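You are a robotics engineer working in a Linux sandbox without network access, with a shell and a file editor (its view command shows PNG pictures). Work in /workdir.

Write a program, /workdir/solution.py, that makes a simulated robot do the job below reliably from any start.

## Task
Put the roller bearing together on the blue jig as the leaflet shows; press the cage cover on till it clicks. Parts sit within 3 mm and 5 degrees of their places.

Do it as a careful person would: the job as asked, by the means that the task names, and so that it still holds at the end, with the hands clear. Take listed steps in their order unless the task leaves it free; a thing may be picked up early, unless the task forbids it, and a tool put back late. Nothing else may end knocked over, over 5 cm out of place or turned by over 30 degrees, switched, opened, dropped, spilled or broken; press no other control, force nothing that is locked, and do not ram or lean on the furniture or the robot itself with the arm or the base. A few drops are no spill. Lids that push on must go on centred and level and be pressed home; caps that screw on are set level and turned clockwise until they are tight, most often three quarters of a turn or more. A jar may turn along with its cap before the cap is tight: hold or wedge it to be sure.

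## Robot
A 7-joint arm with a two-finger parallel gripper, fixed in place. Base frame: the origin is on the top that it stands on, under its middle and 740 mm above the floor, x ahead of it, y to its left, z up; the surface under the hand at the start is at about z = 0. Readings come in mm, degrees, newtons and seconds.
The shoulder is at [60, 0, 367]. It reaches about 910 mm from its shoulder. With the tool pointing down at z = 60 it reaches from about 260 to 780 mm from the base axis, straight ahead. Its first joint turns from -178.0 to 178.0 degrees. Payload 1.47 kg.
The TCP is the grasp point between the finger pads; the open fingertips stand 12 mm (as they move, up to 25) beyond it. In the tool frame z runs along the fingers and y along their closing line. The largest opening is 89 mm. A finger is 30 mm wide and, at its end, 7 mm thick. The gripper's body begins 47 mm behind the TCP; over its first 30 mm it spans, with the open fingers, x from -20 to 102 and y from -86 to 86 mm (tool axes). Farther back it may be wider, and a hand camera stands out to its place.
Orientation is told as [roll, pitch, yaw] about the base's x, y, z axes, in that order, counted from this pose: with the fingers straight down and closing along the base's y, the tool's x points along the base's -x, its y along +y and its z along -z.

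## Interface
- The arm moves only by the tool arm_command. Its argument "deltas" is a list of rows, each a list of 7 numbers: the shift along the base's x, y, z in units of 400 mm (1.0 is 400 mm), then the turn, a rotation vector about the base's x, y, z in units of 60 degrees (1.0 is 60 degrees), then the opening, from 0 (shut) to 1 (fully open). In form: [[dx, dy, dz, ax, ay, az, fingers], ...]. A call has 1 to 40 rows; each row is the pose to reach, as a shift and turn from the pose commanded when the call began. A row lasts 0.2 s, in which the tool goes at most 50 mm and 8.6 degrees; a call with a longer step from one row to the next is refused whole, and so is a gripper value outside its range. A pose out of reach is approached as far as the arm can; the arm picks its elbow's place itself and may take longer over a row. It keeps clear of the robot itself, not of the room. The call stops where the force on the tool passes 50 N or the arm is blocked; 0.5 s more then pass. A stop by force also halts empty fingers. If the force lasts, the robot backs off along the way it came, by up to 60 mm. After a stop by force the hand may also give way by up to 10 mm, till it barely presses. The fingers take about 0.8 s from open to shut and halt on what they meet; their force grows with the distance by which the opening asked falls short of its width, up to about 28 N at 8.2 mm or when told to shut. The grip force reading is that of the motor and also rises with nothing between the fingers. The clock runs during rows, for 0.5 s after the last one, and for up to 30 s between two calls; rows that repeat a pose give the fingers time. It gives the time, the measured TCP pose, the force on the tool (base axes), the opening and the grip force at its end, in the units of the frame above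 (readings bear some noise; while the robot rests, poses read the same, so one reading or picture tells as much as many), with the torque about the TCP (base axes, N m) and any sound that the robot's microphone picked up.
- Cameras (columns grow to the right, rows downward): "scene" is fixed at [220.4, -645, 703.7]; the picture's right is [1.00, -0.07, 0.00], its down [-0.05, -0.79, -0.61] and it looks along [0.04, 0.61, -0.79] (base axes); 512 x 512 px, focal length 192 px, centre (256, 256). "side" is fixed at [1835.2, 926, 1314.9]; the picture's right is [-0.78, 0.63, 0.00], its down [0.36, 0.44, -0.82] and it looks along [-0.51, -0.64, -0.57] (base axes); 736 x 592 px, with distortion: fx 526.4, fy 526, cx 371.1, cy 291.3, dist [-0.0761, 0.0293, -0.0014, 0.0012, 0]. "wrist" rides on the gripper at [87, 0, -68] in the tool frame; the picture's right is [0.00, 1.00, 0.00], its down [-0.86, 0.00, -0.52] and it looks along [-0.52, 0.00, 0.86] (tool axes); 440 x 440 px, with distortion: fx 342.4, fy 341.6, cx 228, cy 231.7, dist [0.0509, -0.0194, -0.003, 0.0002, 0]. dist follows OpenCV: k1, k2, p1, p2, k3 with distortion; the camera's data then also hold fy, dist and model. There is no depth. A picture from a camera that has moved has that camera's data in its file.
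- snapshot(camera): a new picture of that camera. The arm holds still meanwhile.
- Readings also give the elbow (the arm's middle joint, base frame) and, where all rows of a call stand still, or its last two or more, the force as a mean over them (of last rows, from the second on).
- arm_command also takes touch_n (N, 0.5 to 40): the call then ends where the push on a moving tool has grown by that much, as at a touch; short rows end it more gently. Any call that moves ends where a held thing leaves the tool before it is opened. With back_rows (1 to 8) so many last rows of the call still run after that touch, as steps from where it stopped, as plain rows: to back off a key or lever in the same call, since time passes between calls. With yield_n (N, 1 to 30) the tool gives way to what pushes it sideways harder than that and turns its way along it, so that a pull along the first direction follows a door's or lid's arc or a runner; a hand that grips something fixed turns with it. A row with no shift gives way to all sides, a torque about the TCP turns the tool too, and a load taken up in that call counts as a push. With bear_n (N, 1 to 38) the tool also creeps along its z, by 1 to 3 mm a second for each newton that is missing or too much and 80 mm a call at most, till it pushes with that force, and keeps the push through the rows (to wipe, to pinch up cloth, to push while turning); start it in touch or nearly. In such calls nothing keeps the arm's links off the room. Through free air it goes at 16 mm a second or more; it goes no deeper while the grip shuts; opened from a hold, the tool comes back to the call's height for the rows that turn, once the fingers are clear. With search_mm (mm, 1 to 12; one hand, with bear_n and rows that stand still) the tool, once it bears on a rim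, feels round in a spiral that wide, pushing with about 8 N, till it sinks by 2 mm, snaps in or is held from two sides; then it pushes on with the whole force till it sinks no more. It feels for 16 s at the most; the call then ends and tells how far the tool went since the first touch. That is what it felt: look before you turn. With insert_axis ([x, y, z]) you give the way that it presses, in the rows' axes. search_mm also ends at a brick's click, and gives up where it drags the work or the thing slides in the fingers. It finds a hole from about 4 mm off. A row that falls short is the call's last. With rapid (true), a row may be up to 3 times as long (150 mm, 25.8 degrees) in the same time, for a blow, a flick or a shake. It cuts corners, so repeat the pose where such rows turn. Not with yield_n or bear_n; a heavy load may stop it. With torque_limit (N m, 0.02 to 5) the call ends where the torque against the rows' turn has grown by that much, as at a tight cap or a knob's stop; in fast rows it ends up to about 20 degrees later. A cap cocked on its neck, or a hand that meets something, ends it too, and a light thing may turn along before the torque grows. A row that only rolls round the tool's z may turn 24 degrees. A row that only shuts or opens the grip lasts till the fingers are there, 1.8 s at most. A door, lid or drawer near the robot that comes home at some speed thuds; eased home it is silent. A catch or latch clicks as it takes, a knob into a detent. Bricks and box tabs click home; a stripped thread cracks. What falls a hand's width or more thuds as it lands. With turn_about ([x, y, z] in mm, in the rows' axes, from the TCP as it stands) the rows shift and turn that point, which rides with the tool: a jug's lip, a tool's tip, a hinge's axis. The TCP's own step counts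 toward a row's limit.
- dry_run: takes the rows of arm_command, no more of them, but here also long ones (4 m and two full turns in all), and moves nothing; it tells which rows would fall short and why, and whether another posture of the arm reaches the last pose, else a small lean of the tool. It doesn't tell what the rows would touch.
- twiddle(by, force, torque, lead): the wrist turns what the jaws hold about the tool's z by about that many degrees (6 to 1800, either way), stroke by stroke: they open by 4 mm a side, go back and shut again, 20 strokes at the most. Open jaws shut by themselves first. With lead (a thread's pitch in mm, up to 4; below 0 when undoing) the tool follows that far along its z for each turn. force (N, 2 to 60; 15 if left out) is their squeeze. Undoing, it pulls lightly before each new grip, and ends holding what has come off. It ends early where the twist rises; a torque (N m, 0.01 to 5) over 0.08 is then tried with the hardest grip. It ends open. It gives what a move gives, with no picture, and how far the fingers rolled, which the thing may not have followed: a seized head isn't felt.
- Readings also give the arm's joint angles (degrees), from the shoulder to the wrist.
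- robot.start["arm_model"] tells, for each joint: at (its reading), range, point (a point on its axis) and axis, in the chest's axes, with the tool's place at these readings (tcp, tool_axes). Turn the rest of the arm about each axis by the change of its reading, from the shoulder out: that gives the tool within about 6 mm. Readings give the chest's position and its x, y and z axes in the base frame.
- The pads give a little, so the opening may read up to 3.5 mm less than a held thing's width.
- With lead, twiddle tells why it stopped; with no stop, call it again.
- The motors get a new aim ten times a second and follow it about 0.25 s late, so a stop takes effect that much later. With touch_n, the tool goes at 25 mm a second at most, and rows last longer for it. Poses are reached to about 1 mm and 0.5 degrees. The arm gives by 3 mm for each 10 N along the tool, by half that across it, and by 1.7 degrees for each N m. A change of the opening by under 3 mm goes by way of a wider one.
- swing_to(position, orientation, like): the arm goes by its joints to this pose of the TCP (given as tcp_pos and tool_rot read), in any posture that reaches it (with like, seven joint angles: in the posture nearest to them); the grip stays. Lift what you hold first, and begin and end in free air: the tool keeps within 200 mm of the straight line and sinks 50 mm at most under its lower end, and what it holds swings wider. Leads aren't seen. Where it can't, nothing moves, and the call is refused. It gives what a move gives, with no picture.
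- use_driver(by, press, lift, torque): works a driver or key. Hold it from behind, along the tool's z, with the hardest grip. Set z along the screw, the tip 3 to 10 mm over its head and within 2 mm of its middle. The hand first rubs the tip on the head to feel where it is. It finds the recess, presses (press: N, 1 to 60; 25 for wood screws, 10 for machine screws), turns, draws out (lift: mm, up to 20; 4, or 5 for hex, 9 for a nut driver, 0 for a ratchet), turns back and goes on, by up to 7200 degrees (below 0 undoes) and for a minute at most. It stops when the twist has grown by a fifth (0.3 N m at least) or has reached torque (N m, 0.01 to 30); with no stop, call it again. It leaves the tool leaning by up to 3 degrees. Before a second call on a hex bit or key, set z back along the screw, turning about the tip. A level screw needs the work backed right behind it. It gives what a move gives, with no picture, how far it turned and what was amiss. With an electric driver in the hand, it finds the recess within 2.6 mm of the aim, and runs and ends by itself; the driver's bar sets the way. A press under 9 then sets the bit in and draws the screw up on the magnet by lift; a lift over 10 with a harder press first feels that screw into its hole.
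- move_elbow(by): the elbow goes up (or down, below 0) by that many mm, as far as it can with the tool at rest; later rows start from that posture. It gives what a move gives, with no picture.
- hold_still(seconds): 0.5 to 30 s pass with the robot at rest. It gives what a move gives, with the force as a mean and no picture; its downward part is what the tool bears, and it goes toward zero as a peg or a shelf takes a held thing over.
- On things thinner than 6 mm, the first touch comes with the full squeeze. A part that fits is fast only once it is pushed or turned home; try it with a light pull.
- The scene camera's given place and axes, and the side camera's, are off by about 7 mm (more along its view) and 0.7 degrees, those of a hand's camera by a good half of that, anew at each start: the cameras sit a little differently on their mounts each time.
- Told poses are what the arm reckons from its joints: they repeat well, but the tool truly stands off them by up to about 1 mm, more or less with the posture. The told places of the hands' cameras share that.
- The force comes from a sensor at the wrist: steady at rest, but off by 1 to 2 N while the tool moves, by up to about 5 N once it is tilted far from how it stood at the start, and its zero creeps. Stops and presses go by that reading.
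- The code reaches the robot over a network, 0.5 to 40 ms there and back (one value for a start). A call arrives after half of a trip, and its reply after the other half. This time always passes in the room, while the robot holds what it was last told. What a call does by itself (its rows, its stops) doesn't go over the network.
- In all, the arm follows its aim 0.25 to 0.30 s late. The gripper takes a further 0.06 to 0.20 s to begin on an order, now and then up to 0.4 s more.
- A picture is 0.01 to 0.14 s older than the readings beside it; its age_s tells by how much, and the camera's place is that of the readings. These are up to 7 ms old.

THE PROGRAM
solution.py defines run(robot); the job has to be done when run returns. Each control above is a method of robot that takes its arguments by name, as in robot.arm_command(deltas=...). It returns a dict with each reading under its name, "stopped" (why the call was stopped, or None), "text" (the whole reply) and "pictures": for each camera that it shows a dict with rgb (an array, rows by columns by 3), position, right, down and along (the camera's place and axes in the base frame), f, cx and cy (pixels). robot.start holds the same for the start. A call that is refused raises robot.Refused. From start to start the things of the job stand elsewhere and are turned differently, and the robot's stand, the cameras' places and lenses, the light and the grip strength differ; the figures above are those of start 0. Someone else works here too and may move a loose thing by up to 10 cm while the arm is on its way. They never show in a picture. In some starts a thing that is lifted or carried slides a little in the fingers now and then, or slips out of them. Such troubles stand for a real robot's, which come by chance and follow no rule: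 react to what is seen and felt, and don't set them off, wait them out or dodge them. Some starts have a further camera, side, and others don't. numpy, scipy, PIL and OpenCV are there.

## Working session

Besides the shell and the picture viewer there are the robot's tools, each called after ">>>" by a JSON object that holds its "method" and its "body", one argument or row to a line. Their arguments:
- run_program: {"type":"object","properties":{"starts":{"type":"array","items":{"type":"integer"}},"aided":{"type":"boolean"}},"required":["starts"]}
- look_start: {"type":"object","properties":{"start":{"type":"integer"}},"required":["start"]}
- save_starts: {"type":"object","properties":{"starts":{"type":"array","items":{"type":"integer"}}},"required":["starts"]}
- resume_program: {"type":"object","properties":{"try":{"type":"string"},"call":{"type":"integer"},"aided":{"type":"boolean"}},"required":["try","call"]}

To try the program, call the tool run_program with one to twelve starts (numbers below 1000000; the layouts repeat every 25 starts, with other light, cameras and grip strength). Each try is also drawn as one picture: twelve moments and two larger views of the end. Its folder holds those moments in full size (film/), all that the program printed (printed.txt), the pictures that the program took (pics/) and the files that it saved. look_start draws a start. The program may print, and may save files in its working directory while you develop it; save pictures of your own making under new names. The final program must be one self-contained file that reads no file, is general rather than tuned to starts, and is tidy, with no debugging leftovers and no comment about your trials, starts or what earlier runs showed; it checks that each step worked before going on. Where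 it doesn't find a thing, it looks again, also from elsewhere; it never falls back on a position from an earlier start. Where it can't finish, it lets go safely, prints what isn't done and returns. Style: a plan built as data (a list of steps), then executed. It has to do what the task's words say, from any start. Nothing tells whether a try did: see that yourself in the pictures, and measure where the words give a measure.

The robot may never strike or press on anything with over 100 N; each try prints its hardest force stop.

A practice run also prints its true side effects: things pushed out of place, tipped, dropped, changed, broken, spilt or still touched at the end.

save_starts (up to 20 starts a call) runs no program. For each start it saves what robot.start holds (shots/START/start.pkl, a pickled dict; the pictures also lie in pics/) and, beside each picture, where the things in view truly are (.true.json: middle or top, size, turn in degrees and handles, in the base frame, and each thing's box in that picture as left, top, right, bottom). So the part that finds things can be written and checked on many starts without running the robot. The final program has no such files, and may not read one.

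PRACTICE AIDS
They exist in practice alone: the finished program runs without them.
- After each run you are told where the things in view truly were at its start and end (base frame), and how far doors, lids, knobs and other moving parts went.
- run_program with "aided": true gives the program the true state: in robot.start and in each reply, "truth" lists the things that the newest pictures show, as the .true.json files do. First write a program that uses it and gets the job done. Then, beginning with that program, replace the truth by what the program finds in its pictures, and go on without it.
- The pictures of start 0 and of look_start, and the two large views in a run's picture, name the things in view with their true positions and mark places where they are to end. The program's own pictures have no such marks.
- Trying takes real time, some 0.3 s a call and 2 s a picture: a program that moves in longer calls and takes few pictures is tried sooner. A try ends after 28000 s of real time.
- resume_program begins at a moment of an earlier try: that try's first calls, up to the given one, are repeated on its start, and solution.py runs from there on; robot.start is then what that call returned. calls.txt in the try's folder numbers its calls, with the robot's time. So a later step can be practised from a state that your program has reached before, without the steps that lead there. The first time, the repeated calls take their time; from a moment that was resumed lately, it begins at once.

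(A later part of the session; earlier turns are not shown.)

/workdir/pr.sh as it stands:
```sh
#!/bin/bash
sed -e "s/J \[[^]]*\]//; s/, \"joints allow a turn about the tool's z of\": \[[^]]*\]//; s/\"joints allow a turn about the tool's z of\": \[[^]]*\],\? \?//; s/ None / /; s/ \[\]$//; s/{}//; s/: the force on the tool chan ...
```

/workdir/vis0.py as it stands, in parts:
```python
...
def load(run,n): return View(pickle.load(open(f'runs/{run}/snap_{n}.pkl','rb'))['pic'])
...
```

View /workdir/v/a.png

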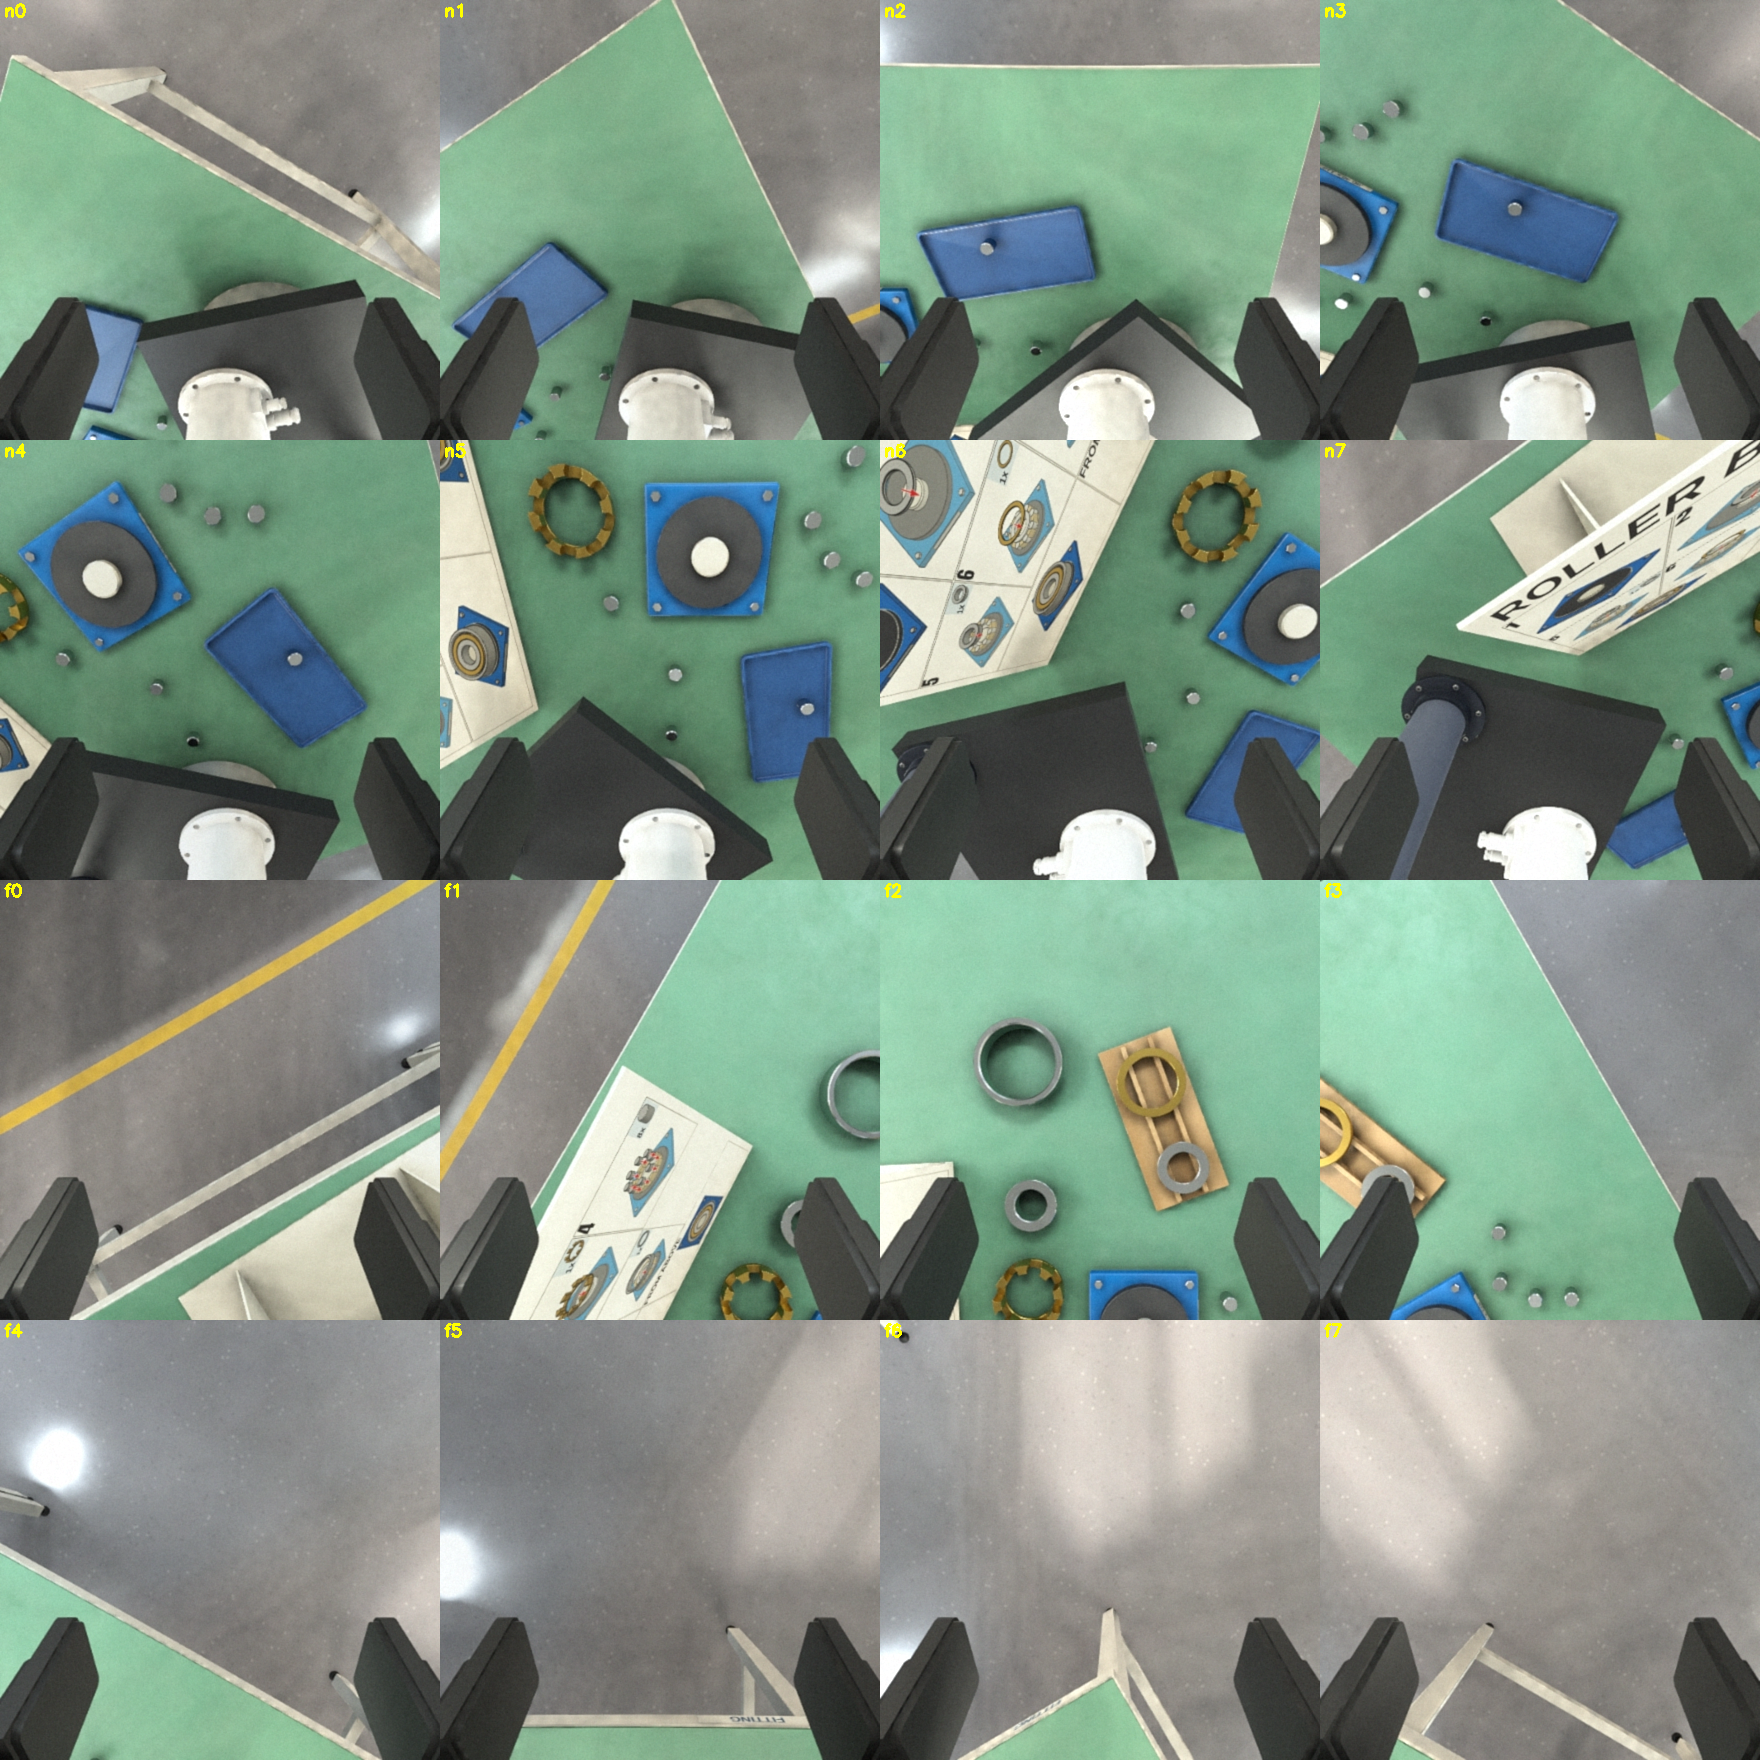

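```bash
cd /workdir; ./pr.sh 012_start1 >/dev/null; grep -o "J \[[^]]*\]" runs/012_start1/printed.txt | sed -n '1p;20p;40p;60p;$p'; grep -A3 -m3 "^41 1[147]0" runs/006_start10/printed.txt | cut -c1-330; grep -m3 "^0 2[03]0" runs/006_start10/printed.txt | cut -c1-330; python3 - <<'E'
import pickle,numpy as np
for k in range(25):
    s=pickle.load(open(f'/workdir/shots/{k}/start.pkl','rb')); w=s['pictures']['wrist']
    print(k,round(w['f'],1),w['fy'],w['cx'],w['cy'],w['dist'],list(s['pictures'])) if k<6 else 0
print([ (k,type(v).__name__) for k,v in s.items()]); print(w.keys())
E
```

```text
J [-36.3, 17.1, -13.5, 157.3, 33.5, 7.1, -24.9]
J [-27.0, 36.0, -18.5, 107.6, 17.2, 39.1, -25.6]
J [-16.8, 29.3, -13.0, 130.0, 16.6, 22.1, -22.9]
J [-8.0, 52.4, -8.3, 86.4, 10.1, 42.0, -10.6]
J [-21.0, 20.6, -16.2, 126.3, 10.2, 34.3, -34.7]
41 110 0 would fall short: row 2 (row 2: the arm would meet the robot's body; short by 87.0 mm and 0.0 degrees; no clear posture reaches the last pose from here)
41 110 -15 would fall short: row 2 (row 2: the arm would meet the robot's body; short by 62.0 mm and 0.0 degrees; no clear posture reaches the last pose from here)
41 110 -30 would fall short: row 2 (row 2: the arm would meet the robot's body; short by 48.0 mm and 0.0 degrees; no clear posture reaches the last pose from here)
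41 110 -45 would fall short: row 2 (row 2: the arm would meet the robot's body; short by 39.0 mm and 0.0 degrees; no clear posture reaches the last pose from here; it does with the tool turned by [-20.0, 23.0, 0.0] degrees about the base axes)
41 140 0 would fall short: row 2 (row 2: the arm would meet the robot's body; short by 52.0 mm and 0.0 degrees; no clear posture reaches the last pose from here)
41 140 -15 would fall short: row 2 (row 2: the arm would meet the robot's body; short by 30.0 mm and 0.0 degrees; no clear posture reaches the last pose from here; it does with the tool turned by [2.0, 29.0, -5.0] degrees about the base axes)
0 200 0 every row is in reach
0 200 -15 every row is in reach
0 200 -30 every row is in reach
0 342.4 341.6 228.0 231.7 [ 0.0509 -0.0194 -0.003   0.0002  0.    ] ['scene', 'wrist', 'side']
1 342.4 341.6 228.0 231.7 [ 0.0509 -0.0194 -0.003   0.0002  0.    ] ['scene', 'wrist', 'side']
2 342.4 341.6 228.0 231.7 [ 0.0509 -0.0194 -0.003   0.0002  0.    ] ['scene', 'wrist', 'side']
3 342.4 341.6 228.0 231.7 [ 0.0509 -0.0194 -0.003   0.0002  0.    ] ['scene', 'wrist', 'side']
4 342.4 341.6 228.0 231.7 [ 0.0509 -0.0194 -0.003   0.0002  0.    ] ['scene', 'wrist', 'side']
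5 342.4 341.6 228.0 231.7 [ 0.0509 -0.0194 -0.003   0.0002  0.    ] ['scene', 'wrist', 'side']
[('stopped', 'NoneType'), ('text', 'str'), ('t', 'float'), ('tcp_pos', 'list'), ('tool_rot', 'list'), ('ft_force', 'list'), ('torque', 'list'), ('grip_width', 'float'), ('grip_force', 'float'), ('joint angles', 'list'), ('elbow', 'list'), ('chest position', 'list'), ('chest axes', 'list'), ('pictures', 'dict'), ('arm_model', 'dict')]
dict_keys(['position', 'right', 'down', 'along', 'f', 'cx', 'cy', 'fy', 'dist', 'model', 'age_s', 'rgb'])
```

```bash
cd /workdir; mkdir -p src; cat > src/dev.py <<'E'


# ---- development wrapper (not part of the final program) ----
import pickle as _pk, time as _time, traceback as _tb
_real_run = run
class _Spy:
    def __init__(s, robot):
        s._r = robot; s.start = robot.start; s.Refused = robot.Refused; s._n = 0; s._last = robot.start; s._calls = 0
    def __getattr__(s, name):
        f = getattr(s._r, name)
        def call(**kw):
            r = f(**kw); s._calls += 1
            if name == 'snapshot':
                s._n += 1
                _pk.dump({'pic': r['pictures'][kw['camera']], 'last': {k: v for k, v in s._last.items() if k not in ('pictures', 'truth', 'arm_model')}, 'truth': r.get('truth')}, open(f'snap_{s._n}.pkl', 'wb'))
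                print(f'  #{s._calls} snap {s._n}')
            elif name == 'dry_run':
                print(f'  #{s._calls} dry', r['text'].replace('\n', ' | ')[:160])
            else:
                s._last = r
                extra = {k: v for k, v in r.items() if k in ('heard', 'mean force') or 'reach' in k}
                opts = {k: v for k, v in kw.items() if k not in ('deltas', 'position', 'orientation', 'like')}
                print(f'  #{s._calls} {name[:5]} {len(kw.get("deltas", []))} {opts or ""} t{r["t"]} {r["tcp_pos"]} {r["tool_rot"]} F{r["ft_force"]} w{r["grip_width"]} g{r["grip_force"]} J{[round(x) for x in r["joint angles"]]} {(r["stopped"] or "")[:70]} {extra or ""}'.replace(', ', ' '))
            return r
        return call
def run(robot):
    t = _time.process_time()
    try:
        (_body if '_body' in globals() else _real_run)(_Spy(robot))
    except Exception:
        print('EXCEPTION', _tb.format_exc())
    print('cpu', round(_time.process_time() - t, 1))
    print("\n" * 3000)
E
cat > src/a_head.py <<'E'
"""Assembles the roller bearing on the blue jig, in the leaflet's order.

Lengths are in mm, angles in degrees and forces in newtons, in the base frame.
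"""
from dataclasses import dataclass, field
from itertools import product

import cv2
import numpy as np
from scipy.ndimage import gaussian_filter1d, map_coordinates
from scipy.optimize import least_squares
from scipy.spatial.transform import Rotation


class Trouble(Exception):
    """Something went wrong that another attempt may put right."""


# --------------------------------------------------------------------------- geometry

UP = np.array([0.0, 0.0, 1.0])
SHOULDER = np.array([60.0, 0.0, 367.0])


def turn(x=0.0, y=0.0, z=0.0):
    return Rotation.from_rotvec([x, y, z], degrees=True).as_matrix()


def heading(yaw):
    return np.array([np.cos(np.radians(yaw)), np.sin(np.radians(yaw)), 0.0])


def bearing(vector):
    return float(np.degrees(np.arctan2(vector[1], vector[0])))


def wrap(angle, period=360.0):
    return (angle + period / 2) % period - period / 2


def at(point, z):
    return np.array([point[0], point[1], z], float)


def apart(a, b):
    return float(np.hypot(a[0] - b[0], a[1] - b[1]))


def azimuth(point):
    return bearing(point - SHOULDER)

E
cat > src/c_arm.py <<'E'

# --------------------------------------------------------------------------- the arm

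WIDEST = 88.8
CAMERA_ON_TOOL = np.array([86.5, 0.0, -67.6])


def tip_length(opening):
    """How far the fingertips stand beyond the TCP."""
    return float(np.interp(opening, [0, 10, 18, 30, 50, 65, 75, 86, WIDEST],
                           [24, 24.7, 25, 24.7, 22.8, 19.9, 17.1, 13.2, 12.1]))


@dataclass
class Pose:
    """The TCP, the heading of the camera's side, and the fingers' lean toward that side."""
    pos: np.ndarray
    yaw: float
    lean: float = 0.0

    @property
    def axes(self):
        return turn(z=self.yaw) @ turn(y=-self.lean) @ np.diag([1.0, -1.0, -1.0])

    @property
    def spin(self):
        return wrap(self.yaw - azimuth(self.pos))

    def moved(self, shift):
        return Pose(self.pos + shift, self.yaw, self.lean)

    def at_height(self, z):
        return Pose(at(self.pos, z), self.yaw, self.lean)


def between(a, b, step=45.0):
    """Poses on the straight way from a to b, a row apart, within the last joint's range."""
    swing = wrap(azimuth(b.pos) - azimuth(a.pos)) + b.spin - a.spin
    shift, tilt = b.pos - a.pos, b.lean - a.lean
    count = int(max(1, np.ceil(np.linalg.norm(shift) / step), np.ceil(np.hypot(swing, tilt) / 7.5)))
    return [Pose(a.pos + shift * k, a.yaw + swing * k, a.lean + tilt * k)
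            for k in np.arange(1, count + 1) / count]


class Arm:
    """Moves to absolute poses, keeping track of what was last commanded."""

    def __init__(self, robot):
        self.robot = robot
        self.reading = robot.start
        self.opening = min(WIDEST, robot.start["grip_width"])
        self.sounds = []
        self.adopt_reading()

    @property
    def tcp(self):
        return np.array(self.reading["tcp_pos"], float)

    @property
    def tool_axes(self):
        told = Rotation.from_euler("xyz", self.reading["tool_rot"], degrees=True)
        return told.as_matrix() @ np.diag([-1.0, 1.0, -1.0])

    @property
    def width(self):
        return self.reading["grip_width"]

    def adopt_reading(self):
        self.axes = self.tool_axes
        yaw = bearing(self.axes[:, 1]) + 90
        self.pose = Pose(self.tcp, yaw, float(np.degrees(np.arcsin(self.axes[:, 2] @ heading(yaw)))))

    def rows(self, poses):
        return [[*map(float, (pose.pos - self.pose.pos) / 400),
                 *map(float, Rotation.from_matrix(pose.axes @ self.axes.T).as_rotvec(degrees=True) / 60),
                 float(self.opening / WIDEST)] for pose in poses]

    def send(self, poses, **options):
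        """Runs the poses as rows; tells whether all of them were reached."""
        for first in range(0, len(poses), 20):
            part = poses[first:first + 20]
            self.reading = self.robot.arm_command(deltas=self.rows(part), **options)
            self.sounds.append(str(self.reading.get("heard", "")))
            if self.reading["stopped"] or any("out of reach" in key for key in self.reading):
                way = part[-1].pos - self.pose.pos
                if "row's line" in str(self.reading["stopped"]) and way.any():
                    self.pose = self.pose.moved(way * (way @ (self.tcp - self.pose.pos)) / (way @ way))
                else:
                    self.adopt_reading()
                return False
            self.pose, self.axes = part[-1], part[-1].axes
        return True

    def follow(self, poses):
        if not self.send(poses + poses[-1:]):
            raise Trouble(f"the arm stopped on its way ({self.reading['stopped'] or 'out of reach'})")

    def move(self, pose, step=45.0):
        self.follow(between(self.pose, pose, step))

    def rise_to(self, z):
        if z > self.pose.pos[2]:
            self.move(self.pose.at_height(z), 20)

    def grip(self, opening):
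        self.opening = float(np.clip(opening, 0, WIDEST))
        self.send([self.pose])

    def straighten(self):
        """Takes the posture with the elbow up; the hand must be high in free air."""
        pose = Pose(self.pose.pos, azimuth(self.pose.pos))
        told = Rotation.from_matrix(pose.axes @ np.diag([-1.0, 1.0, -1.0])).as_euler("xyz", degrees=True)
        self.reading = self.robot.swing_to(position=pose.pos.tolist(), orientation=told.tolist(),
                                           like=[pose.yaw, 0, 0, 120, 0, 60, 0])
        self.adopt_reading()

E
cat > body.py <<'E'
def _body(robot):
    a=Arm(robot); a.rise_to(420); a.straighten(); a.grip(WIDEST)
    def go(az,r,z,lean):
        s=a.pose; a0=azimuth(s.pos); r0=apart(s.pos,SHOULDER); n=int(abs(az-a0)/25)+1
        P=[s]+[Pose(at(SHOULDER,s.pos[2]+(z-s.pos[2])*k)+heading(a0+(az-a0)*k)*(r0+(r-r0)*k),a0+(az-a0)*k,s.lean+(lean-s.lean)*k) for k in np.arange(1,n+1)/n]
        a.follow([p for u,v in zip(P,P[1:]) for p in between(u,v)]); robot.snapshot(camera='wrist')
    for az in range(-90,91,30): go(az,420,350,20)
    for az in range(90,-91,-30): go(az,300,350,3)
    for az in range(-75,76,25): go(az,600,350,31)
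E
cat src/a_head.py src/c_arm.py > solution.py; echo "def run(robot): pass" >> solution.py; cat body.py src/dev.py >> solution.py
```

```text
(no output)
```

>>> {"method": "run_program", "body": {
  "starts": [100,101,102,103,104,105,106,107,108,109,110,111],
  "aided": true
}}

```text
start 100: the program ran to its end; ended at 51 s after 45 calls; force stops 0; side effects: none; picture: runs/013_start100/film.png
truly, at the start (base frame, mm): flat steel ring middle [342.0, 58.0, 21.0], turned -166.0 degrees; pronged cage middle [683.0, 149.0, 11.0], turned 43.0 degrees; ribbed inner ring middle [472.0, -74.0, 11.0], turned -85.0 degrees; large outer ring middle [429.0, -281.0, 14.0], turned -41.0 degrees; bearing roller middle [443.0, 249.0, 9.0], turned 141.0 degrees; bearing roller middle [617.0, 483.0, 9.0], turned 20.0 degrees; bearing roller middle [399.0, 187.0, 9.0], turned 133.0 degrees; bearing roller middle [615.0, 38.0, 9.0], turned -5.0 degrees; bearing roller middle [827.0, 205.0, 9.0], turned 84.0 degrees; bearing roller middle [771.0, 275.0, 9.0], turned -79.0 degrees; bearing roller middle [579.0, 61.0, 9.0], turned 32.0 degrees; bearing roller middle [596.0, 303.0, 13.0], turned 133.0 degrees; cage cover middle [230.0, 30.0, 20.0], turned -166.0 degrees
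truly, at the end (base frame, mm): flat steel ring middle [342.0, 58.0, 21.0], turned -166.0 degrees; pronged cage middle [683.0, 149.0, 11.0], turned 43.0 degrees; ribbed inner ring middle [472.0, -74.0, 11.0], turned -85.0 degrees; large outer ring middle [429.0, -281.0, 14.0], turned -41.0 degrees; bearing roller middle [443.0, 249.0, 9.0], turned 141.0 degrees; bearing roller middle [617.0, 483.0, 9.0], turned 20.0 degrees; bearing roller middle [399.0, 187.0, 9.0], turned 133.0 degrees; bearing roller middle [615.0, 38.0, 9.0], turned -5.0 degrees; bearing roller middle [827.0, 205.0, 9.0], turned 84.0 degrees; bearing roller middle [771.0, 275.0, 9.0], turned -79.0 degrees; bearing roller middle [579.0, 61.0, 9.0], turned 32.0 degrees; bearing roller middle [596.0, 303.0, 13.0], turned 133.0 degrees; cage cover middle [230.0, 30.0, 20.0], turned -166.0 degrees

start 101: the program ran to its end; ended at 48 s after 45 calls; force stops 0; side effects: none; picture: runs/013_start101/film.png
truly, at the start (base frame, mm): flat steel ring middle [614.0, -258.0, 21.0], turned 1.0 degrees; pronged cage middle [325.0, -104.0, 11.0], turned -83.0 degrees; ribbed inner ring middle [458.0, -386.0, 11.0], turned 164.0 degrees; large outer ring middle [672.0, -107.0, 14.0], turned -66.0 degrees; bearing roller middle [337.0, -350.0, 9.0], turned -146.0 degrees; bearing roller middle [410.0, -123.0, 9.0], turned -40.0 degrees; bearing roller middle [228.0, -427.0, 9.0], turned -42.0 degrees; bearing roller middle [509.0, -126.0, 9.0], turned -179.0 degrees; bearing roller middle [232.0, -155.0, 9.0], turned -114.0 degrees; bearing roller middle [354.0, -408.0, 9.0], turned -173.0 degrees; bearing roller middle [285.0, -256.0, 13.0], turned 45.0 degrees; bearing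 roller middle [579.0, -388.0, 9.0], turned 137.0 degrees; cage cover middle [729.0, -256.0, 20.0], turned 1.0 degrees; leaflet middle [453.0, 92.0, 133.0], turned -2.0 degrees; ring rest middle [679.0, -257.0, 9.0], turned 1.0 degrees
truly, at the end (base frame, mm): flat steel ring middle [614.0, -258.0, 21.0], turned 1.0 degrees; pronged cage middle [325.0, -104.0, 11.0], turned -83.0 degrees; ribbed inner ring middle [458.0, -386.0, 11.0], turned 164.0 degrees; large outer ring middle [672.0, -107.0, 14.0], turned -66.0 degrees; bearing roller middle [337.0, -350.0, 9.0], turned -146.0 degrees; bearing roller middle [410.0, -123.0, 9.0], turned -40.0 degrees; bearing roller middle [228.0, -427.0, 9.0], turned -42.0 degrees; bearing roller middle [509.0, -126.0, 9.0], turned -179.0 degrees; bearing roller middle [232.0, -155.0, 9.0], turned -114.0 degrees; bearing roller middle [354.0, -408.0, 9.0], turned -173.0 degrees; bearing roller middle [285.0, -256.0, 13.0], turned 45.0 degrees; bearing roller middle [579.0, -388.0, 9.0], turned 137.0 degrees; cage cover middle [729.0, -256.0, 20.0], turned 1.0 degrees

start 102: the program ran to its end; ended at 47 s after 45 calls; force stops 0; side effects: none; picture: runs/013_start102/film.png
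truly, at the start (base frame, mm): flat steel ring middle [667.0, 232.0, 21.0], turned 37.0 degrees; pronged cage middle [416.0, 217.0, 11.0], turned 134.0 degrees; ribbed inner ring middle [535.0, 351.0, 11.0], turned -157.0 degrees; large outer ring middle [672.0, 459.0, 14.0], turned 49.0 degrees; bearing roller middle [234.0, 90.0, 9.0], turned 132.0 degrees; bearing roller middle [607.0, 43.0, 9.0], turned -122.0 degrees; bearing roller middle [294.0, 8.0, 9.0], turned 60.0 degrees; bearing roller middle [632.0, -41.0, 9.0], turned -154.0 degrees; bearing roller middle [452.0, -249.0, 9.0], turned 167.0 degrees; bearing roller middle [402.0, -95.0, 13.0], turned -123.0 degrees; cage cover middle [759.0, 301.0, 20.0], turned 37.0 degrees; shallow tray middle [376.0, -58.0, 6.0], turned 45.0 degrees
truly, at the end (base frame, mm): flat steel ring middle [667.0, 232.0, 21.0], turned 37.0 degrees; pronged cage middle [416.0, 217.0, 11.0], turned 134.0 degrees; ribbed inner ring middle [535.0, 351.0, 11.0], turned -157.0 degrees; large outer ring middle [672.0, 459.0, 14.0], turned 49.0 degrees; bearing roller middle [234.0, 90.0, 9.0], turned 132.0 degrees; bearing roller middle [607.0, 43.0, 9.0], turned -122.0 degrees; bearing roller middle [294.0, 8.0, 9.0], turned 60.0 degrees; bearing roller middle [452.0, -249.0, 9.0], turned 167.0 degrees; bearing roller middle [402.0, -95.0, 13.0], turned -123.0 degrees; cage cover middle [759.0, 301.0, 20.0], turned 37.0 degrees; leaflet middle [288.0, 346.0, 133.0], turned 48.0 degrees

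start 103: the program ran to its end; ended at 50 s after 45 calls; force stops 0; side effects: none; picture: runs/013_start103/film.png
truly, at the start (base frame, mm): flat steel ring middle [563.0, 77.0, 21.0], turned 18.0 degrees; pronged cage middle [225.0, 355.0, 11.0], turned -122.0 degrees; ribbed inner ring middle [502.0, 358.0, 11.0], turned -130.0 degrees; large outer ring middle [699.0, 402.0, 14.0], turned 96.0 degrees; bearing roller middle [318.0, 326.0, 9.0], turned -168.0 degrees; bearing roller middle [269.0, 36.0, 9.0], turned 98.0 degrees; bearing roller middle [21.0, 366.0, 9.0], turned 112.0 degrees; bearing roller middle [212.0, 220.0, 13.0], turned -131.0 degrees; bearing roller middle [317.0, 108.0, 9.0], turned -98.0 degrees; bearing roller middle [350.0, 72.0, 9.0], turned 2.0 degrees; bearing roller middle [386.0, 361.0, 9.0], turned 77.0 degrees; cage cover middle [672.0, 113.0, 20.0], turned 18.0 degrees; shallow tray middle [163.0, 211.0, 6.0], turned -5.0 degrees; leaflet middle [385.0, 544.0, 133.0], turned -1.0 degrees; ring rest middle [624.0, 98.0, 9.0], turned 18.0 degrees
truly, at the end (base frame, mm): flat steel ring middle [563.0, 77.0, 21.0], turned 18.0 degrees; pronged cage middle [225.0, 355.0, 11.0], turned -122.0 degrees; ribbed inner ring middle [502.0, 358.0, 11.0], turned -130.0 degrees; large outer ring middle [699.0, 402.0, 14.0], turned 96.0 degrees; bearing roller middle [318.0, 326.0, 9.0], turned -168.0 degrees; bearing roller middle [21.0, 366.0, 9.0], turned 112.0 degrees; cage cover middle [672.0, 113.0, 20.0], turned 18.0 degrees; leaflet middle [385.0, 544.0, 133.0], turned -1.0 degrees

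start 104: the program ran to its end; ended at 49 s after 46 calls; force stops 0; side effects: none; picture: runs/013_start104/film.png
truly, at the start (base frame, mm): flat steel ring middle [655.0, 271.0, 21.0], turned 49.0 degrees; pronged cage middle [251.0, 129.0, 11.0], turned 0.0 degrees; ribbed inner ring middle [522.0, 314.0, 11.0], turned -90.0 degrees; large outer ring middle [571.0, 443.0, 14.0], turned 137.0 degrees; bearing roller middle [581.0, 72.0, 9.0], turned -156.0 degrees; bearing roller middle [419.0, 234.0, 9.0], turned 82.0 degrees; bearing roller middle [554.0, 35.0, 9.0], turned -23.0 degrees; bearing roller middle [723.0, 157.0, 9.0], turned 145.0 degrees; bearing roller middle [366.0, 190.0, 9.0], turned 154.0 degrees; bearing roller middle [494.0, -134.0, 9.0], turned 48.0 degrees; bearing roller middle [308.0, 27.0, 13.0], turned 114.0 degrees; bearing roller middle [361.0, 254.0, 9.0], turned -24.0 degrees; cage cover middle [730.0, 358.0, 20.0], turned 49.0 degrees; shallow tray middle [360.0, 20.0, 6.0], turned 48.0 degrees; ring rest middle [697.0, 320.0, 9.0], turned 49.0 degrees; leaflet middle [300.0, 436.0, 133.0], turned 43.0 degrees
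truly, at the end (base frame, mm): flat steel ring middle [655.0, 271.0, 21.0], turned 49.0 degrees; pronged cage middle [251.0, 129.0, 11.0], turned 0.0 degrees; ribbed inner ring middle [522.0, 314.0, 11.0], turned -90.0 degrees; large outer ring middle [571.0, 443.0, 14.0], turned 137.0 degrees; bearing roller middle [581.0, 72.0, 9.0], turned -156.0 degrees; bearing roller middle [419.0, 234.0, 9.0], turned 82.0 degrees; bearing roller middle [554.0, 35.0, 9.0], turned -23.0 degrees; bearing roller middle [723.0, 157.0, 9.0], turned 145.0 degrees; bearing roller middle [366.0, 190.0, 9.0], turned 154.0 degrees; bearing roller middle [494.0, -134.0, 9.0], turned 48.0 degrees; bearing roller middle [308.0, 27.0, 13.0], turned 114.0 degrees; bearing roller middle [361.0, 254.0, 9.0], turned -24.0 degrees; cage cover middle [730.0, 358.0, 20.0], turned 49.0 degrees; leaflet middle [300.0, 436.0, 133.0], turned 43.0 degrees

start 105: the program ran to its end; ended at 49 s after 46 calls; force stops 0; side effects: none; picture: runs/013_start105/film.png
truly, at the start (base frame, mm): flat steel ring middle [641.0, 300.0, 21.0], turned 11.0 degrees; pronged cage middle [293.0, 234.0, 11.0], turned 113.0 degrees; ribbed inner ring middle [522.0, 379.0, 11.0], turned -113.0 degrees; large outer ring middle [590.0, 549.0, 14.0], turned 77.0 degrees; bearing roller middle [552.0, 128.0, 9.0], turned -77.0 degrees; bearing roller middle [392.0, -114.0, 9.0], turned -122.0 degrees; bearing roller middle [429.0, 83.0, 13.0], turned -140.0 degrees; bearing roller middle [388.0, 264.0, 9.0], turned 143.0 degrees; bearing roller middle [608.0, 159.0, 9.0], turned -59.0 degrees; cage cover middle [753.0, 323.0, 20.0], turned 11.0 degrees; shallow tray middle [354.0,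 39.0, 6.0], turned 42.0 degrees
truly, at the end (base frame, mm): flat steel ring middle [641.0, 300.0, 21.0], turned 11.0 degrees; pronged cage middle [293.0, 234.0, 11.0], turned 113.0 degrees; ribbed inner ring middle [522.0, 379.0, 11.0], turned -113.0 degrees; large outer ring middle [590.0, 549.0, 14.0], turned 77.0 degrees; cage cover middle [753.0, 323.0, 20.0], turned 11.0 degrees; leaflet middle [255.0, 452.0, 133.0], turned 45.0 degrees

start 106: the program ran to its end; ended at 51 s after 45 calls; force stops 0; side effects: none; picture: runs/013_start106/film.png
truly, at the start (base frame, mm): flat steel ring middle [628.0, 228.0, 21.0], turned -4.0 degrees; pronged cage middle [252.0, 364.0, 11.0], turned 0.0 degrees; ribbed inner ring middle [448.0, 436.0, 11.0], turned 91.0 degrees; large outer ring middle [676.0, 377.0, 14.0], turned 20.0 degrees; bearing roller middle [173.0, 395.0, 9.0], turned 94.0 degrees; bearing roller middle [356.0, 146.0, 9.0], turned 140.0 degrees; bearing roller middle [131.0, 389.0, 9.0], turned 135.0 degrees; bearing roller middle [544.0, 150.0, 9.0], turned 156.0 degrees; bearing roller middle [188.0, 254.0, 13.0], turned -15.0 degrees; bearing roller middle [521.0, 374.0, 9.0], turned -84.0 degrees; bearing roller middle [332.0, 364.0, 9.0], turned -27.0 degrees; cage cover middle [742.0, 221.0, 20.0], turned -4.0 degrees; shallow tray middle [225.0, 243.0, 6.0], turned 0.0 degrees; leaflet middle [466.0, 599.0, 133.0], turned -2.0 degrees
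truly, at the end (base frame, mm): flat steel ring middle [628.0, 228.0, 21.0], turned -4.0 degrees; pronged cage middle [252.0, 364.0, 11.0], turned 0.0 degrees; ribbed inner ring middle [448.0, 436.0, 11.0], turned 91.0 degrees; large outer ring middle [676.0, 377.0, 14.0], turned 20.0 degrees; bearing roller middle [173.0, 395.0, 9.0], turned 94.0 degrees; bearing roller middle [356.0, 146.0, 9.0], turned 140.0 degrees; bearing roller middle [131.0, 389.0, 9.0], turned 135.0 degrees; bearing roller middle [544.0, 150.0, 9.0], turned 156.0 degrees; bearing roller middle [332.0, 364.0, 9.0], turned -27.0 degrees; cage cover middle [742.0, 221.0, 20.0], turned -4.0 degrees; leaflet middle [466.0, 599.0, 133.0], turned -2.0 degrees

start 107: the program ran to its end; ended at 48 s after 45 calls; force stops 0; side effects: none; picture: runs/013_start107/film.png
truly, at the start (base frame, mm): flat steel ring middle [683.0, -287.0, 21.0], turned 22.0 degrees; pronged cage middle [377.0, -52.0, 11.0], turned -162.0 degrees; ribbed inner ring middle [601.0, -63.0, 11.0], turned 105.0 degrees; large outer ring middle [805.0, -49.0, 14.0], turned 44.0 degrees; bearing roller middle [485.0, -78.0, 9.0], turned 168.0 degrees; cage cover middle [789.0, -243.0, 20.0], turned 22.0 degrees; leaflet middle [485.0, 129.0, 133.0], turned -3.0 degrees
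truly, at the end (base frame, mm): flat steel ring middle [683.0, -287.0, 21.0], turned 22.0 degrees; pronged cage middle [377.0, -52.0, 11.0], turned -162.0 degrees; ribbed inner ring middle [601.0, -63.0, 11.0], turned 105.0 degrees; large outer ring middle [805.0, -49.0, 14.0], turned 44.0 degrees; cage cover middle [789.0, -243.0, 20.0], turned 22.0 degrees

start 108: the program ran to its end; ended at 49 s after 45 calls; force stops 0; side effects: none; picture: runs/013_start108/film.png
truly, at the start (base frame, mm): flat steel ring middle [645.0, 177.0, 21.0], turned 45.0 degrees; pronged cage middle [234.0, 3.0, 11.0], turned -143.0 degrees; ribbed inner ring middle [591.0, 4.0, 11.0], turned -85.0 degrees; large outer ring middle [598.0, 373.0, 14.0], turned -120.0 degrees; bearing roller middle [475.0, -217.0, 9.0], turned 141.0 degrees; bearing roller middle [381.0, 178.0, 9.0], turned -123.0 degrees; bearing roller middle [588.0, 107.0, 9.0], turned 176.0 degrees; bearing roller middle [331.0, 35.0, 9.0], turned -95.0 degrees; bearing roller middle [342.0, -46.0, 13.0], turned 86.0 degrees; bearing roller middle [392.0, -221.0, 9.0], turned -143.0 degrees; bearing roller middle [392.0, -57.0, 13.0], turned -63.0 degrees; bearing roller middle [510.0, -90.0, 9.0], turned -17.0 degrees; cage cover middle [726.0, 258.0, 20.0], turned 45.0 degrees; leaflet middle [288.0, 345.0, 133.0], turned 46.0 degrees; shallow tray middle [328.0, -95.0, 6.0], turned 46.0 degrees; ring rest middle [691.0, 223.0, 9.0], turned 45.0 degrees
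truly, at the end (base frame, mm): flat steel ring middle [645.0, 177.0, 21.0], turned 45.0 degrees; pronged cage middle [234.0, 3.0, 11.0], turned -143.0 degrees; ribbed inner ring middle [591.0, 4.0, 11.0], turned -85.0 degrees; large outer ring middle [598.0, 373.0, 14.0], turned -120.0 degrees; bearing roller middle [475.0, -217.0, 9.0], turned 141.0 degrees; bearing roller middle [381.0, 178.0, 9.0], turned -123.0 degrees; bearing roller middle [588.0, 107.0, 9.0], turned 176.0 degrees; bearing roller middle [331.0, 35.0, 9.0], turned -95.0 degrees; bearing roller middle [342.0, -46.0, 13.0], turned 86.0 degrees; bearing roller middle [392.0, -221.0, 9.0], turned -143.0 degrees; bearing roller middle [392.0, -57.0, 13.0], turned -63.0 degrees; bearing roller middle [510.0, -90.0, 9.0], turned -17.0 degrees; cage cover middle [726.0, 258.0, 20.0], turned 45.0 degrees; leaflet middle [288.0, 345.0, 133.0], turned 46.0 degrees

start 109: the program ran to its end; ended at 48 s after 45 calls; force stops 0; side effects: none; picture: runs/013_start109/film.png
truly, at the start (base frame, mm): flat steel ring middle [254.0, 251.0, 21.0], turned -90.0 degrees; pronged cage middle [407.0, 749.0, 11.0], turned -72.0 degrees; ribbed inner ring middle [136.0, 448.0, 11.0], turned -55.0 degrees; large outer ring middle [395.0, 154.0, 14.0], turned 22.0 degrees; bearing roller middle [365.0, 573.0, 9.0], turned 80.0 degrees; bearing roller middle [402.0, 626.0, 9.0], turned 68.0 degrees; bearing roller middle [88.0, 778.0, 9.0], turned -35.0 degrees; bearing roller middle [378.0, 523.0, 9.0], turned -166.0 degrees; bearing roller middle [132.0, 643.0, 9.0], turned 177.0 degrees; bearing roller middle [383.0, 405.0, 9.0], turned 177.0 degrees; bearing roller middle [141.0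, 357.0, 9.0], turned -119.0 degrees; bearing roller middle [154.0, 567.0, 9.0], turned 109.0 degrees; cage cover middle [254.0, 136.0, 20.0], turned -90.0 degrees; ring rest middle [254.0, 186.0, 9.0], turned -90.0 degrees; leaflet middle [595.0, 469.0, 133.0], turned -89.0 degrees
truly, at the end (base frame, mm): flat steel ring middle [254.0, 251.0, 21.0], turned -90.0 degrees; pronged cage middle [407.0, 749.0, 11.0], turned -72.0 degrees; ribbed inner ring middle [136.0, 448.0, 11.0], turned -55.0 degrees; large outer ring middle [395.0, 154.0, 14.0], turned 22.0 degrees; bearing roller middle [365.0, 573.0, 9.0], turned 80.0 degrees; bearing roller middle [402.0, 626.0, 9.0], turned 68.0 degrees; bearing roller middle [88.0, 778.0, 9.0], turned -35.0 degrees; bearing roller middle [378.0, 523.0, 9.0], turned -166.0 degrees; bearing roller middle [132.0, 643.0, 9.0], turned 177.0 degrees; bearing roller middle [383.0, 405.0, 9.0], turned 177.0 degrees; bearing roller middle [141.0, 357.0, 9.0], turned -119.0 degrees; bearing roller middle [154.0, 567.0, 9.0], turned 109.0 degrees; cage cover middle [254.0, 136.0, 20.0], turned -90.0 degrees; shallow tray middle [243.0, 675.0, 6.0], turned -90.0 degrees; leaflet middle [595.0, 469.0, 133.0], turned -89.0 degrees

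start 110: the program ran to its end; ended at 50 s after 46 calls; force stops 0; side effects: none; picture: runs/013_start110/film.png
truly, at the start (base frame, mm): flat steel ring middle [528.0, 332.0, 21.0], turned 65.0 degrees; pronged cage middle [272.0, 352.0, 11.0], turned -11.0 degrees; ribbed inner ring middle [358.0, 434.0, 11.0], turned -153.0 degrees; large outer ring middle [476.0, 572.0, 14.0], turned 153.0 degrees; bearing roller middle [216.0, 140.0, 9.0], turned 175.0 degrees; bearing roller middle [229.0, 261.0, 9.0], turned -96.0 degrees; bearing roller middle [448.0, 166.0, 9.0], turned -83.0 degrees; bearing roller middle [144.0, 74.0, 9.0], turned -42.0 degrees; bearing roller middle [439.0, 117.0, 9.0], turned -107.0 degrees; bearing roller middle [453.0, 73.0, 9.0], turned -3.0 degrees; bearing roller middle [509.0, 185.0, 9.0], turned -144.0 degrees; cage cover middle [576.0, 436.0, 20.0], turned 65.0 degrees; shallow tray middle [276.0, -27.0, 6.0], turned 55.0 degrees
truly, at the end (base frame, mm): flat steel ring middle [528.0, 332.0, 21.0], turned 65.0 degrees; pronged cage middle [272.0, 352.0, 11.0], turned -11.0 degrees; ribbed inner ring middle [358.0, 434.0, 11.0], turned -153.0 degrees; large outer ring middle [476.0, 572.0, 14.0], turned 153.0 degrees; cage cover middle [576.0, 436.0, 20.0], turned 65.0 degrees; leaflet middle [109.0, 454.0, 133.0], turned 48.0 degrees

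start 111: the program ran to its end; ended at 48 s after 45 calls; force stops 0; side effects: none; picture: runs/013_start111/film.png
truly, at the start (base frame, mm): flat steel ring middle [717.0, 230.0, 21.0], turned 43.0 degrees; pronged cage middle [322.0, 153.0, 11.0], turned -51.0 degrees; ribbed inner ring middle [445.0, 269.0, 11.0], turned -166.0 degrees; large outer ring middle [652.0, 413.0, 14.0], turned 114.0 degrees; bearing roller middle [432.0, -244.0, 9.0], turned 108.0 degrees; bearing roller middle [640.0, 64.0, 9.0], turned -101.0 degrees; bearing roller middle [411.0, 184.0, 9.0], turned 134.0 degrees; bearing roller middle [520.0, -180.0, 9.0], turned 173.0 degrees; bearing roller middle [693.0, 49.0, 9.0], turned 132.0 degrees; cage cover middle [801.0, 308.0, 20.0], turned 43.0 degrees; shallow tray middle [432.0, -33.0, 6.0], turned 47.0 degrees
truly, at the end (base frame, mm): flat steel ring middle [717.0, 230.0, 21.0], turned 43.0 degrees; pronged cage middle [322.0, 153.0, 11.0], turned -51.0 degrees; ribbed inner ring middle [445.0, 269.0, 11.0], turned -166.0 degrees; large outer ring middle [652.0, 413.0, 14.0], turned 114.0 degrees; cage cover middle [801.0, 308.0, 20.0], turned 43.0 degrees; leaflet middle [360.0, 426.0, 133.0], turned 46.0 degrees
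```

```bash
cd /workdir; ls runs; grep -l EXCEPTION runs/*/printed.txt; grep -v '^$' runs/013_start100/printed.txt | head -20
```

```text
003_start1
004_start1
005_start21
006_start10
007_start1
008_start1
008_start26
009_start1
010_start1
011_start1
012_start1
013_start100
013_start101
013_start102
013_start103
013_start104
013_start105
013_start106
013_start107
013_start108
013_start109
013_start110
013_start111
runs/013_start100/printed.txt
runs/013_start103/printed.txt
runs/013_start106/printed.txt
runs/013_start107/printed.txt
runs/013_start108/printed.txt
runs/013_start109/printed.txt
  #1 arm_c 6  t1.8 [309.7 414.9 420.1] [0.0 0.0 0.0] F[0.1 0.4 -0.5] w88.8 g0.0 J[53 1 6 101 0 78 -121]  
  #2 swing 0  t4.9 [310.1 414.7 419.8] [0.0 -0.1 -121.2] F[0.0 0.1 -0.1] w88.8 g0.1 J[51 1 8 100 0 79 0]  
  #3 arm_c 1  t5.7 [310.1 414.7 419.8] [0.0 -0.1 -121.1] F[0.1 0.1 -0.2] w88.8 g0.0 J[51 1 8 100 0 79 0]  {'mean force': [0.06 0.15 -0.24]}
  #4 arm_c 20  t10.4 [395.6 -285.6 373.9] [0.1 13.3 140.0] F[0.7 0.7 0.1] w88.8 g0.0 J[6 -23 -41 130 -20 56 15]  
  #5 arm_c 11  t13.1 [59.4 -419.7 350.3] [-0.1 20.2 90.3] F[0.8 0.4 -0.1] w88.8 g0.1 J[-33 -39 -50 141 -42 52 31]  
  #6 snap 1
  #7 arm_c 7  t15.3 [269.9 -363.4 350.4] [0.1 20.2 120.1] F[0.8 0.3 -0.1] w88.8 g0.0 J[-13 -34 -43 142 -34 47 25]  
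  #8 snap 2
  #9 arm_c 7  t17.3 [423.6 -209.4 350.5] [0.2 20.2 150.4] F[0.4 0.2 0.3] w88.8 g0.0 J[7 -30 -34 143 -26 44 19]  
  #10 snap 3
  #11 arm_c 7  t19.2 [479.4 0.8 350.4] [0.3 20.2 -179.8] F[0.2 0.2 -0.4] w88.8 g0.0 J[26 -27 -24 143 -18 42 13]  
  #12 snap 4
  #13 arm_c 7  t21.2 [422.9 211.1 350.4] [0.1 20.2 -149.7] F[-0.1 -0.2 -0.1] w88.8 g0.1 J[45 -25 -14 144 -10 41 7]  
  #14 snap 5
  #15 arm_c 7  t23.2 [269.6 364.3 350.2] [0.2 20.3 -119.8] F[-0.2 -0.4 0.1] w88.8 g0.0 J[63 -24 -3 144 -2 40 2]  
  #16 snap 6
  #17 arm_c 7  t25.4 [58.6 420.0 350.0] [0.2 20.2 -89.9] F[-0.3 -0.4 0.1] w88.8 g0.2 J[82 -25 8 144 5 41 -4]  
  #18 snap 7
  #19 arm_c 4  t26.8 [60.0 300.8 349.7] [0.1 3.2 -89.9] F[0.0 0.2 0.2] w88.8 g0.0 J[82 -38 6 147 4 68 -4]  
  #20 snap 8
```

```bash
cd /workdir; for k in 100 103 107; do grep -v '^$' runs/013_start$k/printed.txt | grep -B3 -A1 EXCEPTION | cut -c1-250; grep -v '^$' runs/013_start$k/printed.txt | tail -2; done
```

```text
  #43 arm_c 7  t49.0 [445.1 460.4 350.5] [0.2 30.9 -129.6] F[-0.7 0.2 -0.2] w88.8 g0.1 J[155 -35 -95 114 -58 41 38]  
  #44 snap 20
  #45 arm_c 7  t50.8 [248.7 566.5 350.1] [0.1 31.4 -108.6] F[-0.8 -0.1 -0.1] w88.8 g0.0 J[175 -40 -91 115 -64 45 41]  {'out of reach approached as far as the arm can': 'row 6 (row 6: joint 1 at its end (1 is at the shoulder); short by 37.0 mm and 4.0
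EXCEPTION Traceback (most recent call last):
  File "solution.py", line 206, in run
<run_path>.Trouble: the arm stopped on its way (out of reach)
cpu 0.2
  #43 arm_c 7  t47.9 [446.0 459.7 350.0] [-0.1 30.9 -130.0] F[0.1 0.1 0.3] w88.8 g0.1 J[155 -33 -96 115 -56 39 36]  
  #44 snap 20
  #45 arm_c 7  t50.4 [248.8 566.3 349.8] [0.2 31.1 -108.3] F[0.0 0.4 0.2] w88.8 g0.0 J[175 -39 -92 115 -63 44 41]  {'out of reach approached as far as the arm can': 'row 6 (row 6: joint 1 at its end (1 is at the shoulder); short by 36.0 mm and 3.0 de
EXCEPTION Traceback (most recent call last):
  File "solution.py", line 206, in run
<run_path>.Trouble: the arm stopped on its way (out of reach)
cpu 0.2
  #43 arm_c 7  t46.3 [445.3 460.0 349.4] [0.1 31.1 -129.8] F[0.0 -0.2 -0.2] w88.9 g0.0 J[157 -27 -100 116 -48 35 32]  
  #44 snap 20
  #45 arm_c 7  t48.2 [248.4 566.8 351.4] [-0.3 31.3 -108.8] F[0.0 -0.2 0.1] w88.9 g0.1 J[175 -42 -90 114 -65 46 42]  {'out of reach approached as far as the arm can': 'row 6 (row 6: joint 1 at its end (1 is at the shoulder); short by 37.0 mm and 4.0 
EXCEPTION Traceback (most recent call last):
  File "solution.py", line 206, in run
<run_path>.Trouble: the arm stopped on its way (out of reach)
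cpu 0.2
```

```bash
cd /workdir; python3 - <<'E'
s=open('src/c_arm.py').read()
i=s.index('    def straighten')
s=s[:i]+'''    def swing(self, pose):
        """Goes by the joints into the posture with the elbow up; for moves high in free air."""
        told = Rotation.from_matrix(pose.axes @ np.diag([-1.0, 1.0, -1.0])).as_euler("xyz", degrees=True)
        self.reading = self.robot.swing_to(position=pose.pos.tolist(), orientation=told.tolist(),
                                           like=[azimuth(pose.pos), 0, 0, 120, 0, 60, -pose.spin])
        self.adopt_reading()

'''
open('src/c_arm.py','w').write(s)
E
cat > body.py <<'E'
def _body(robot):
    a=Arm(robot); a.rise_to(420); a.swing(Pose(a.pose.pos,azimuth(a.pose.pos))); a.grip(WIDEST)
    def go(az,r,z,lean):
        a.swing(Pose(at(SHOULDER,z)+heading(az)*r,az,lean)); robot.snapshot(camera='wrist')
    for az in range(-90,91,30): go(az,420,350,20)
    for az in range(90,-91,-30): go(az,300,350,3)
    for az in range(-75,76,25): go(az,600,350,31)
E
cat src/a_head.py src/c_arm.py > solution.py; echo "def run(robot): pass" >> solution.py; cat body.py src/dev.py >> solution.py
```

```text
(no output)
```

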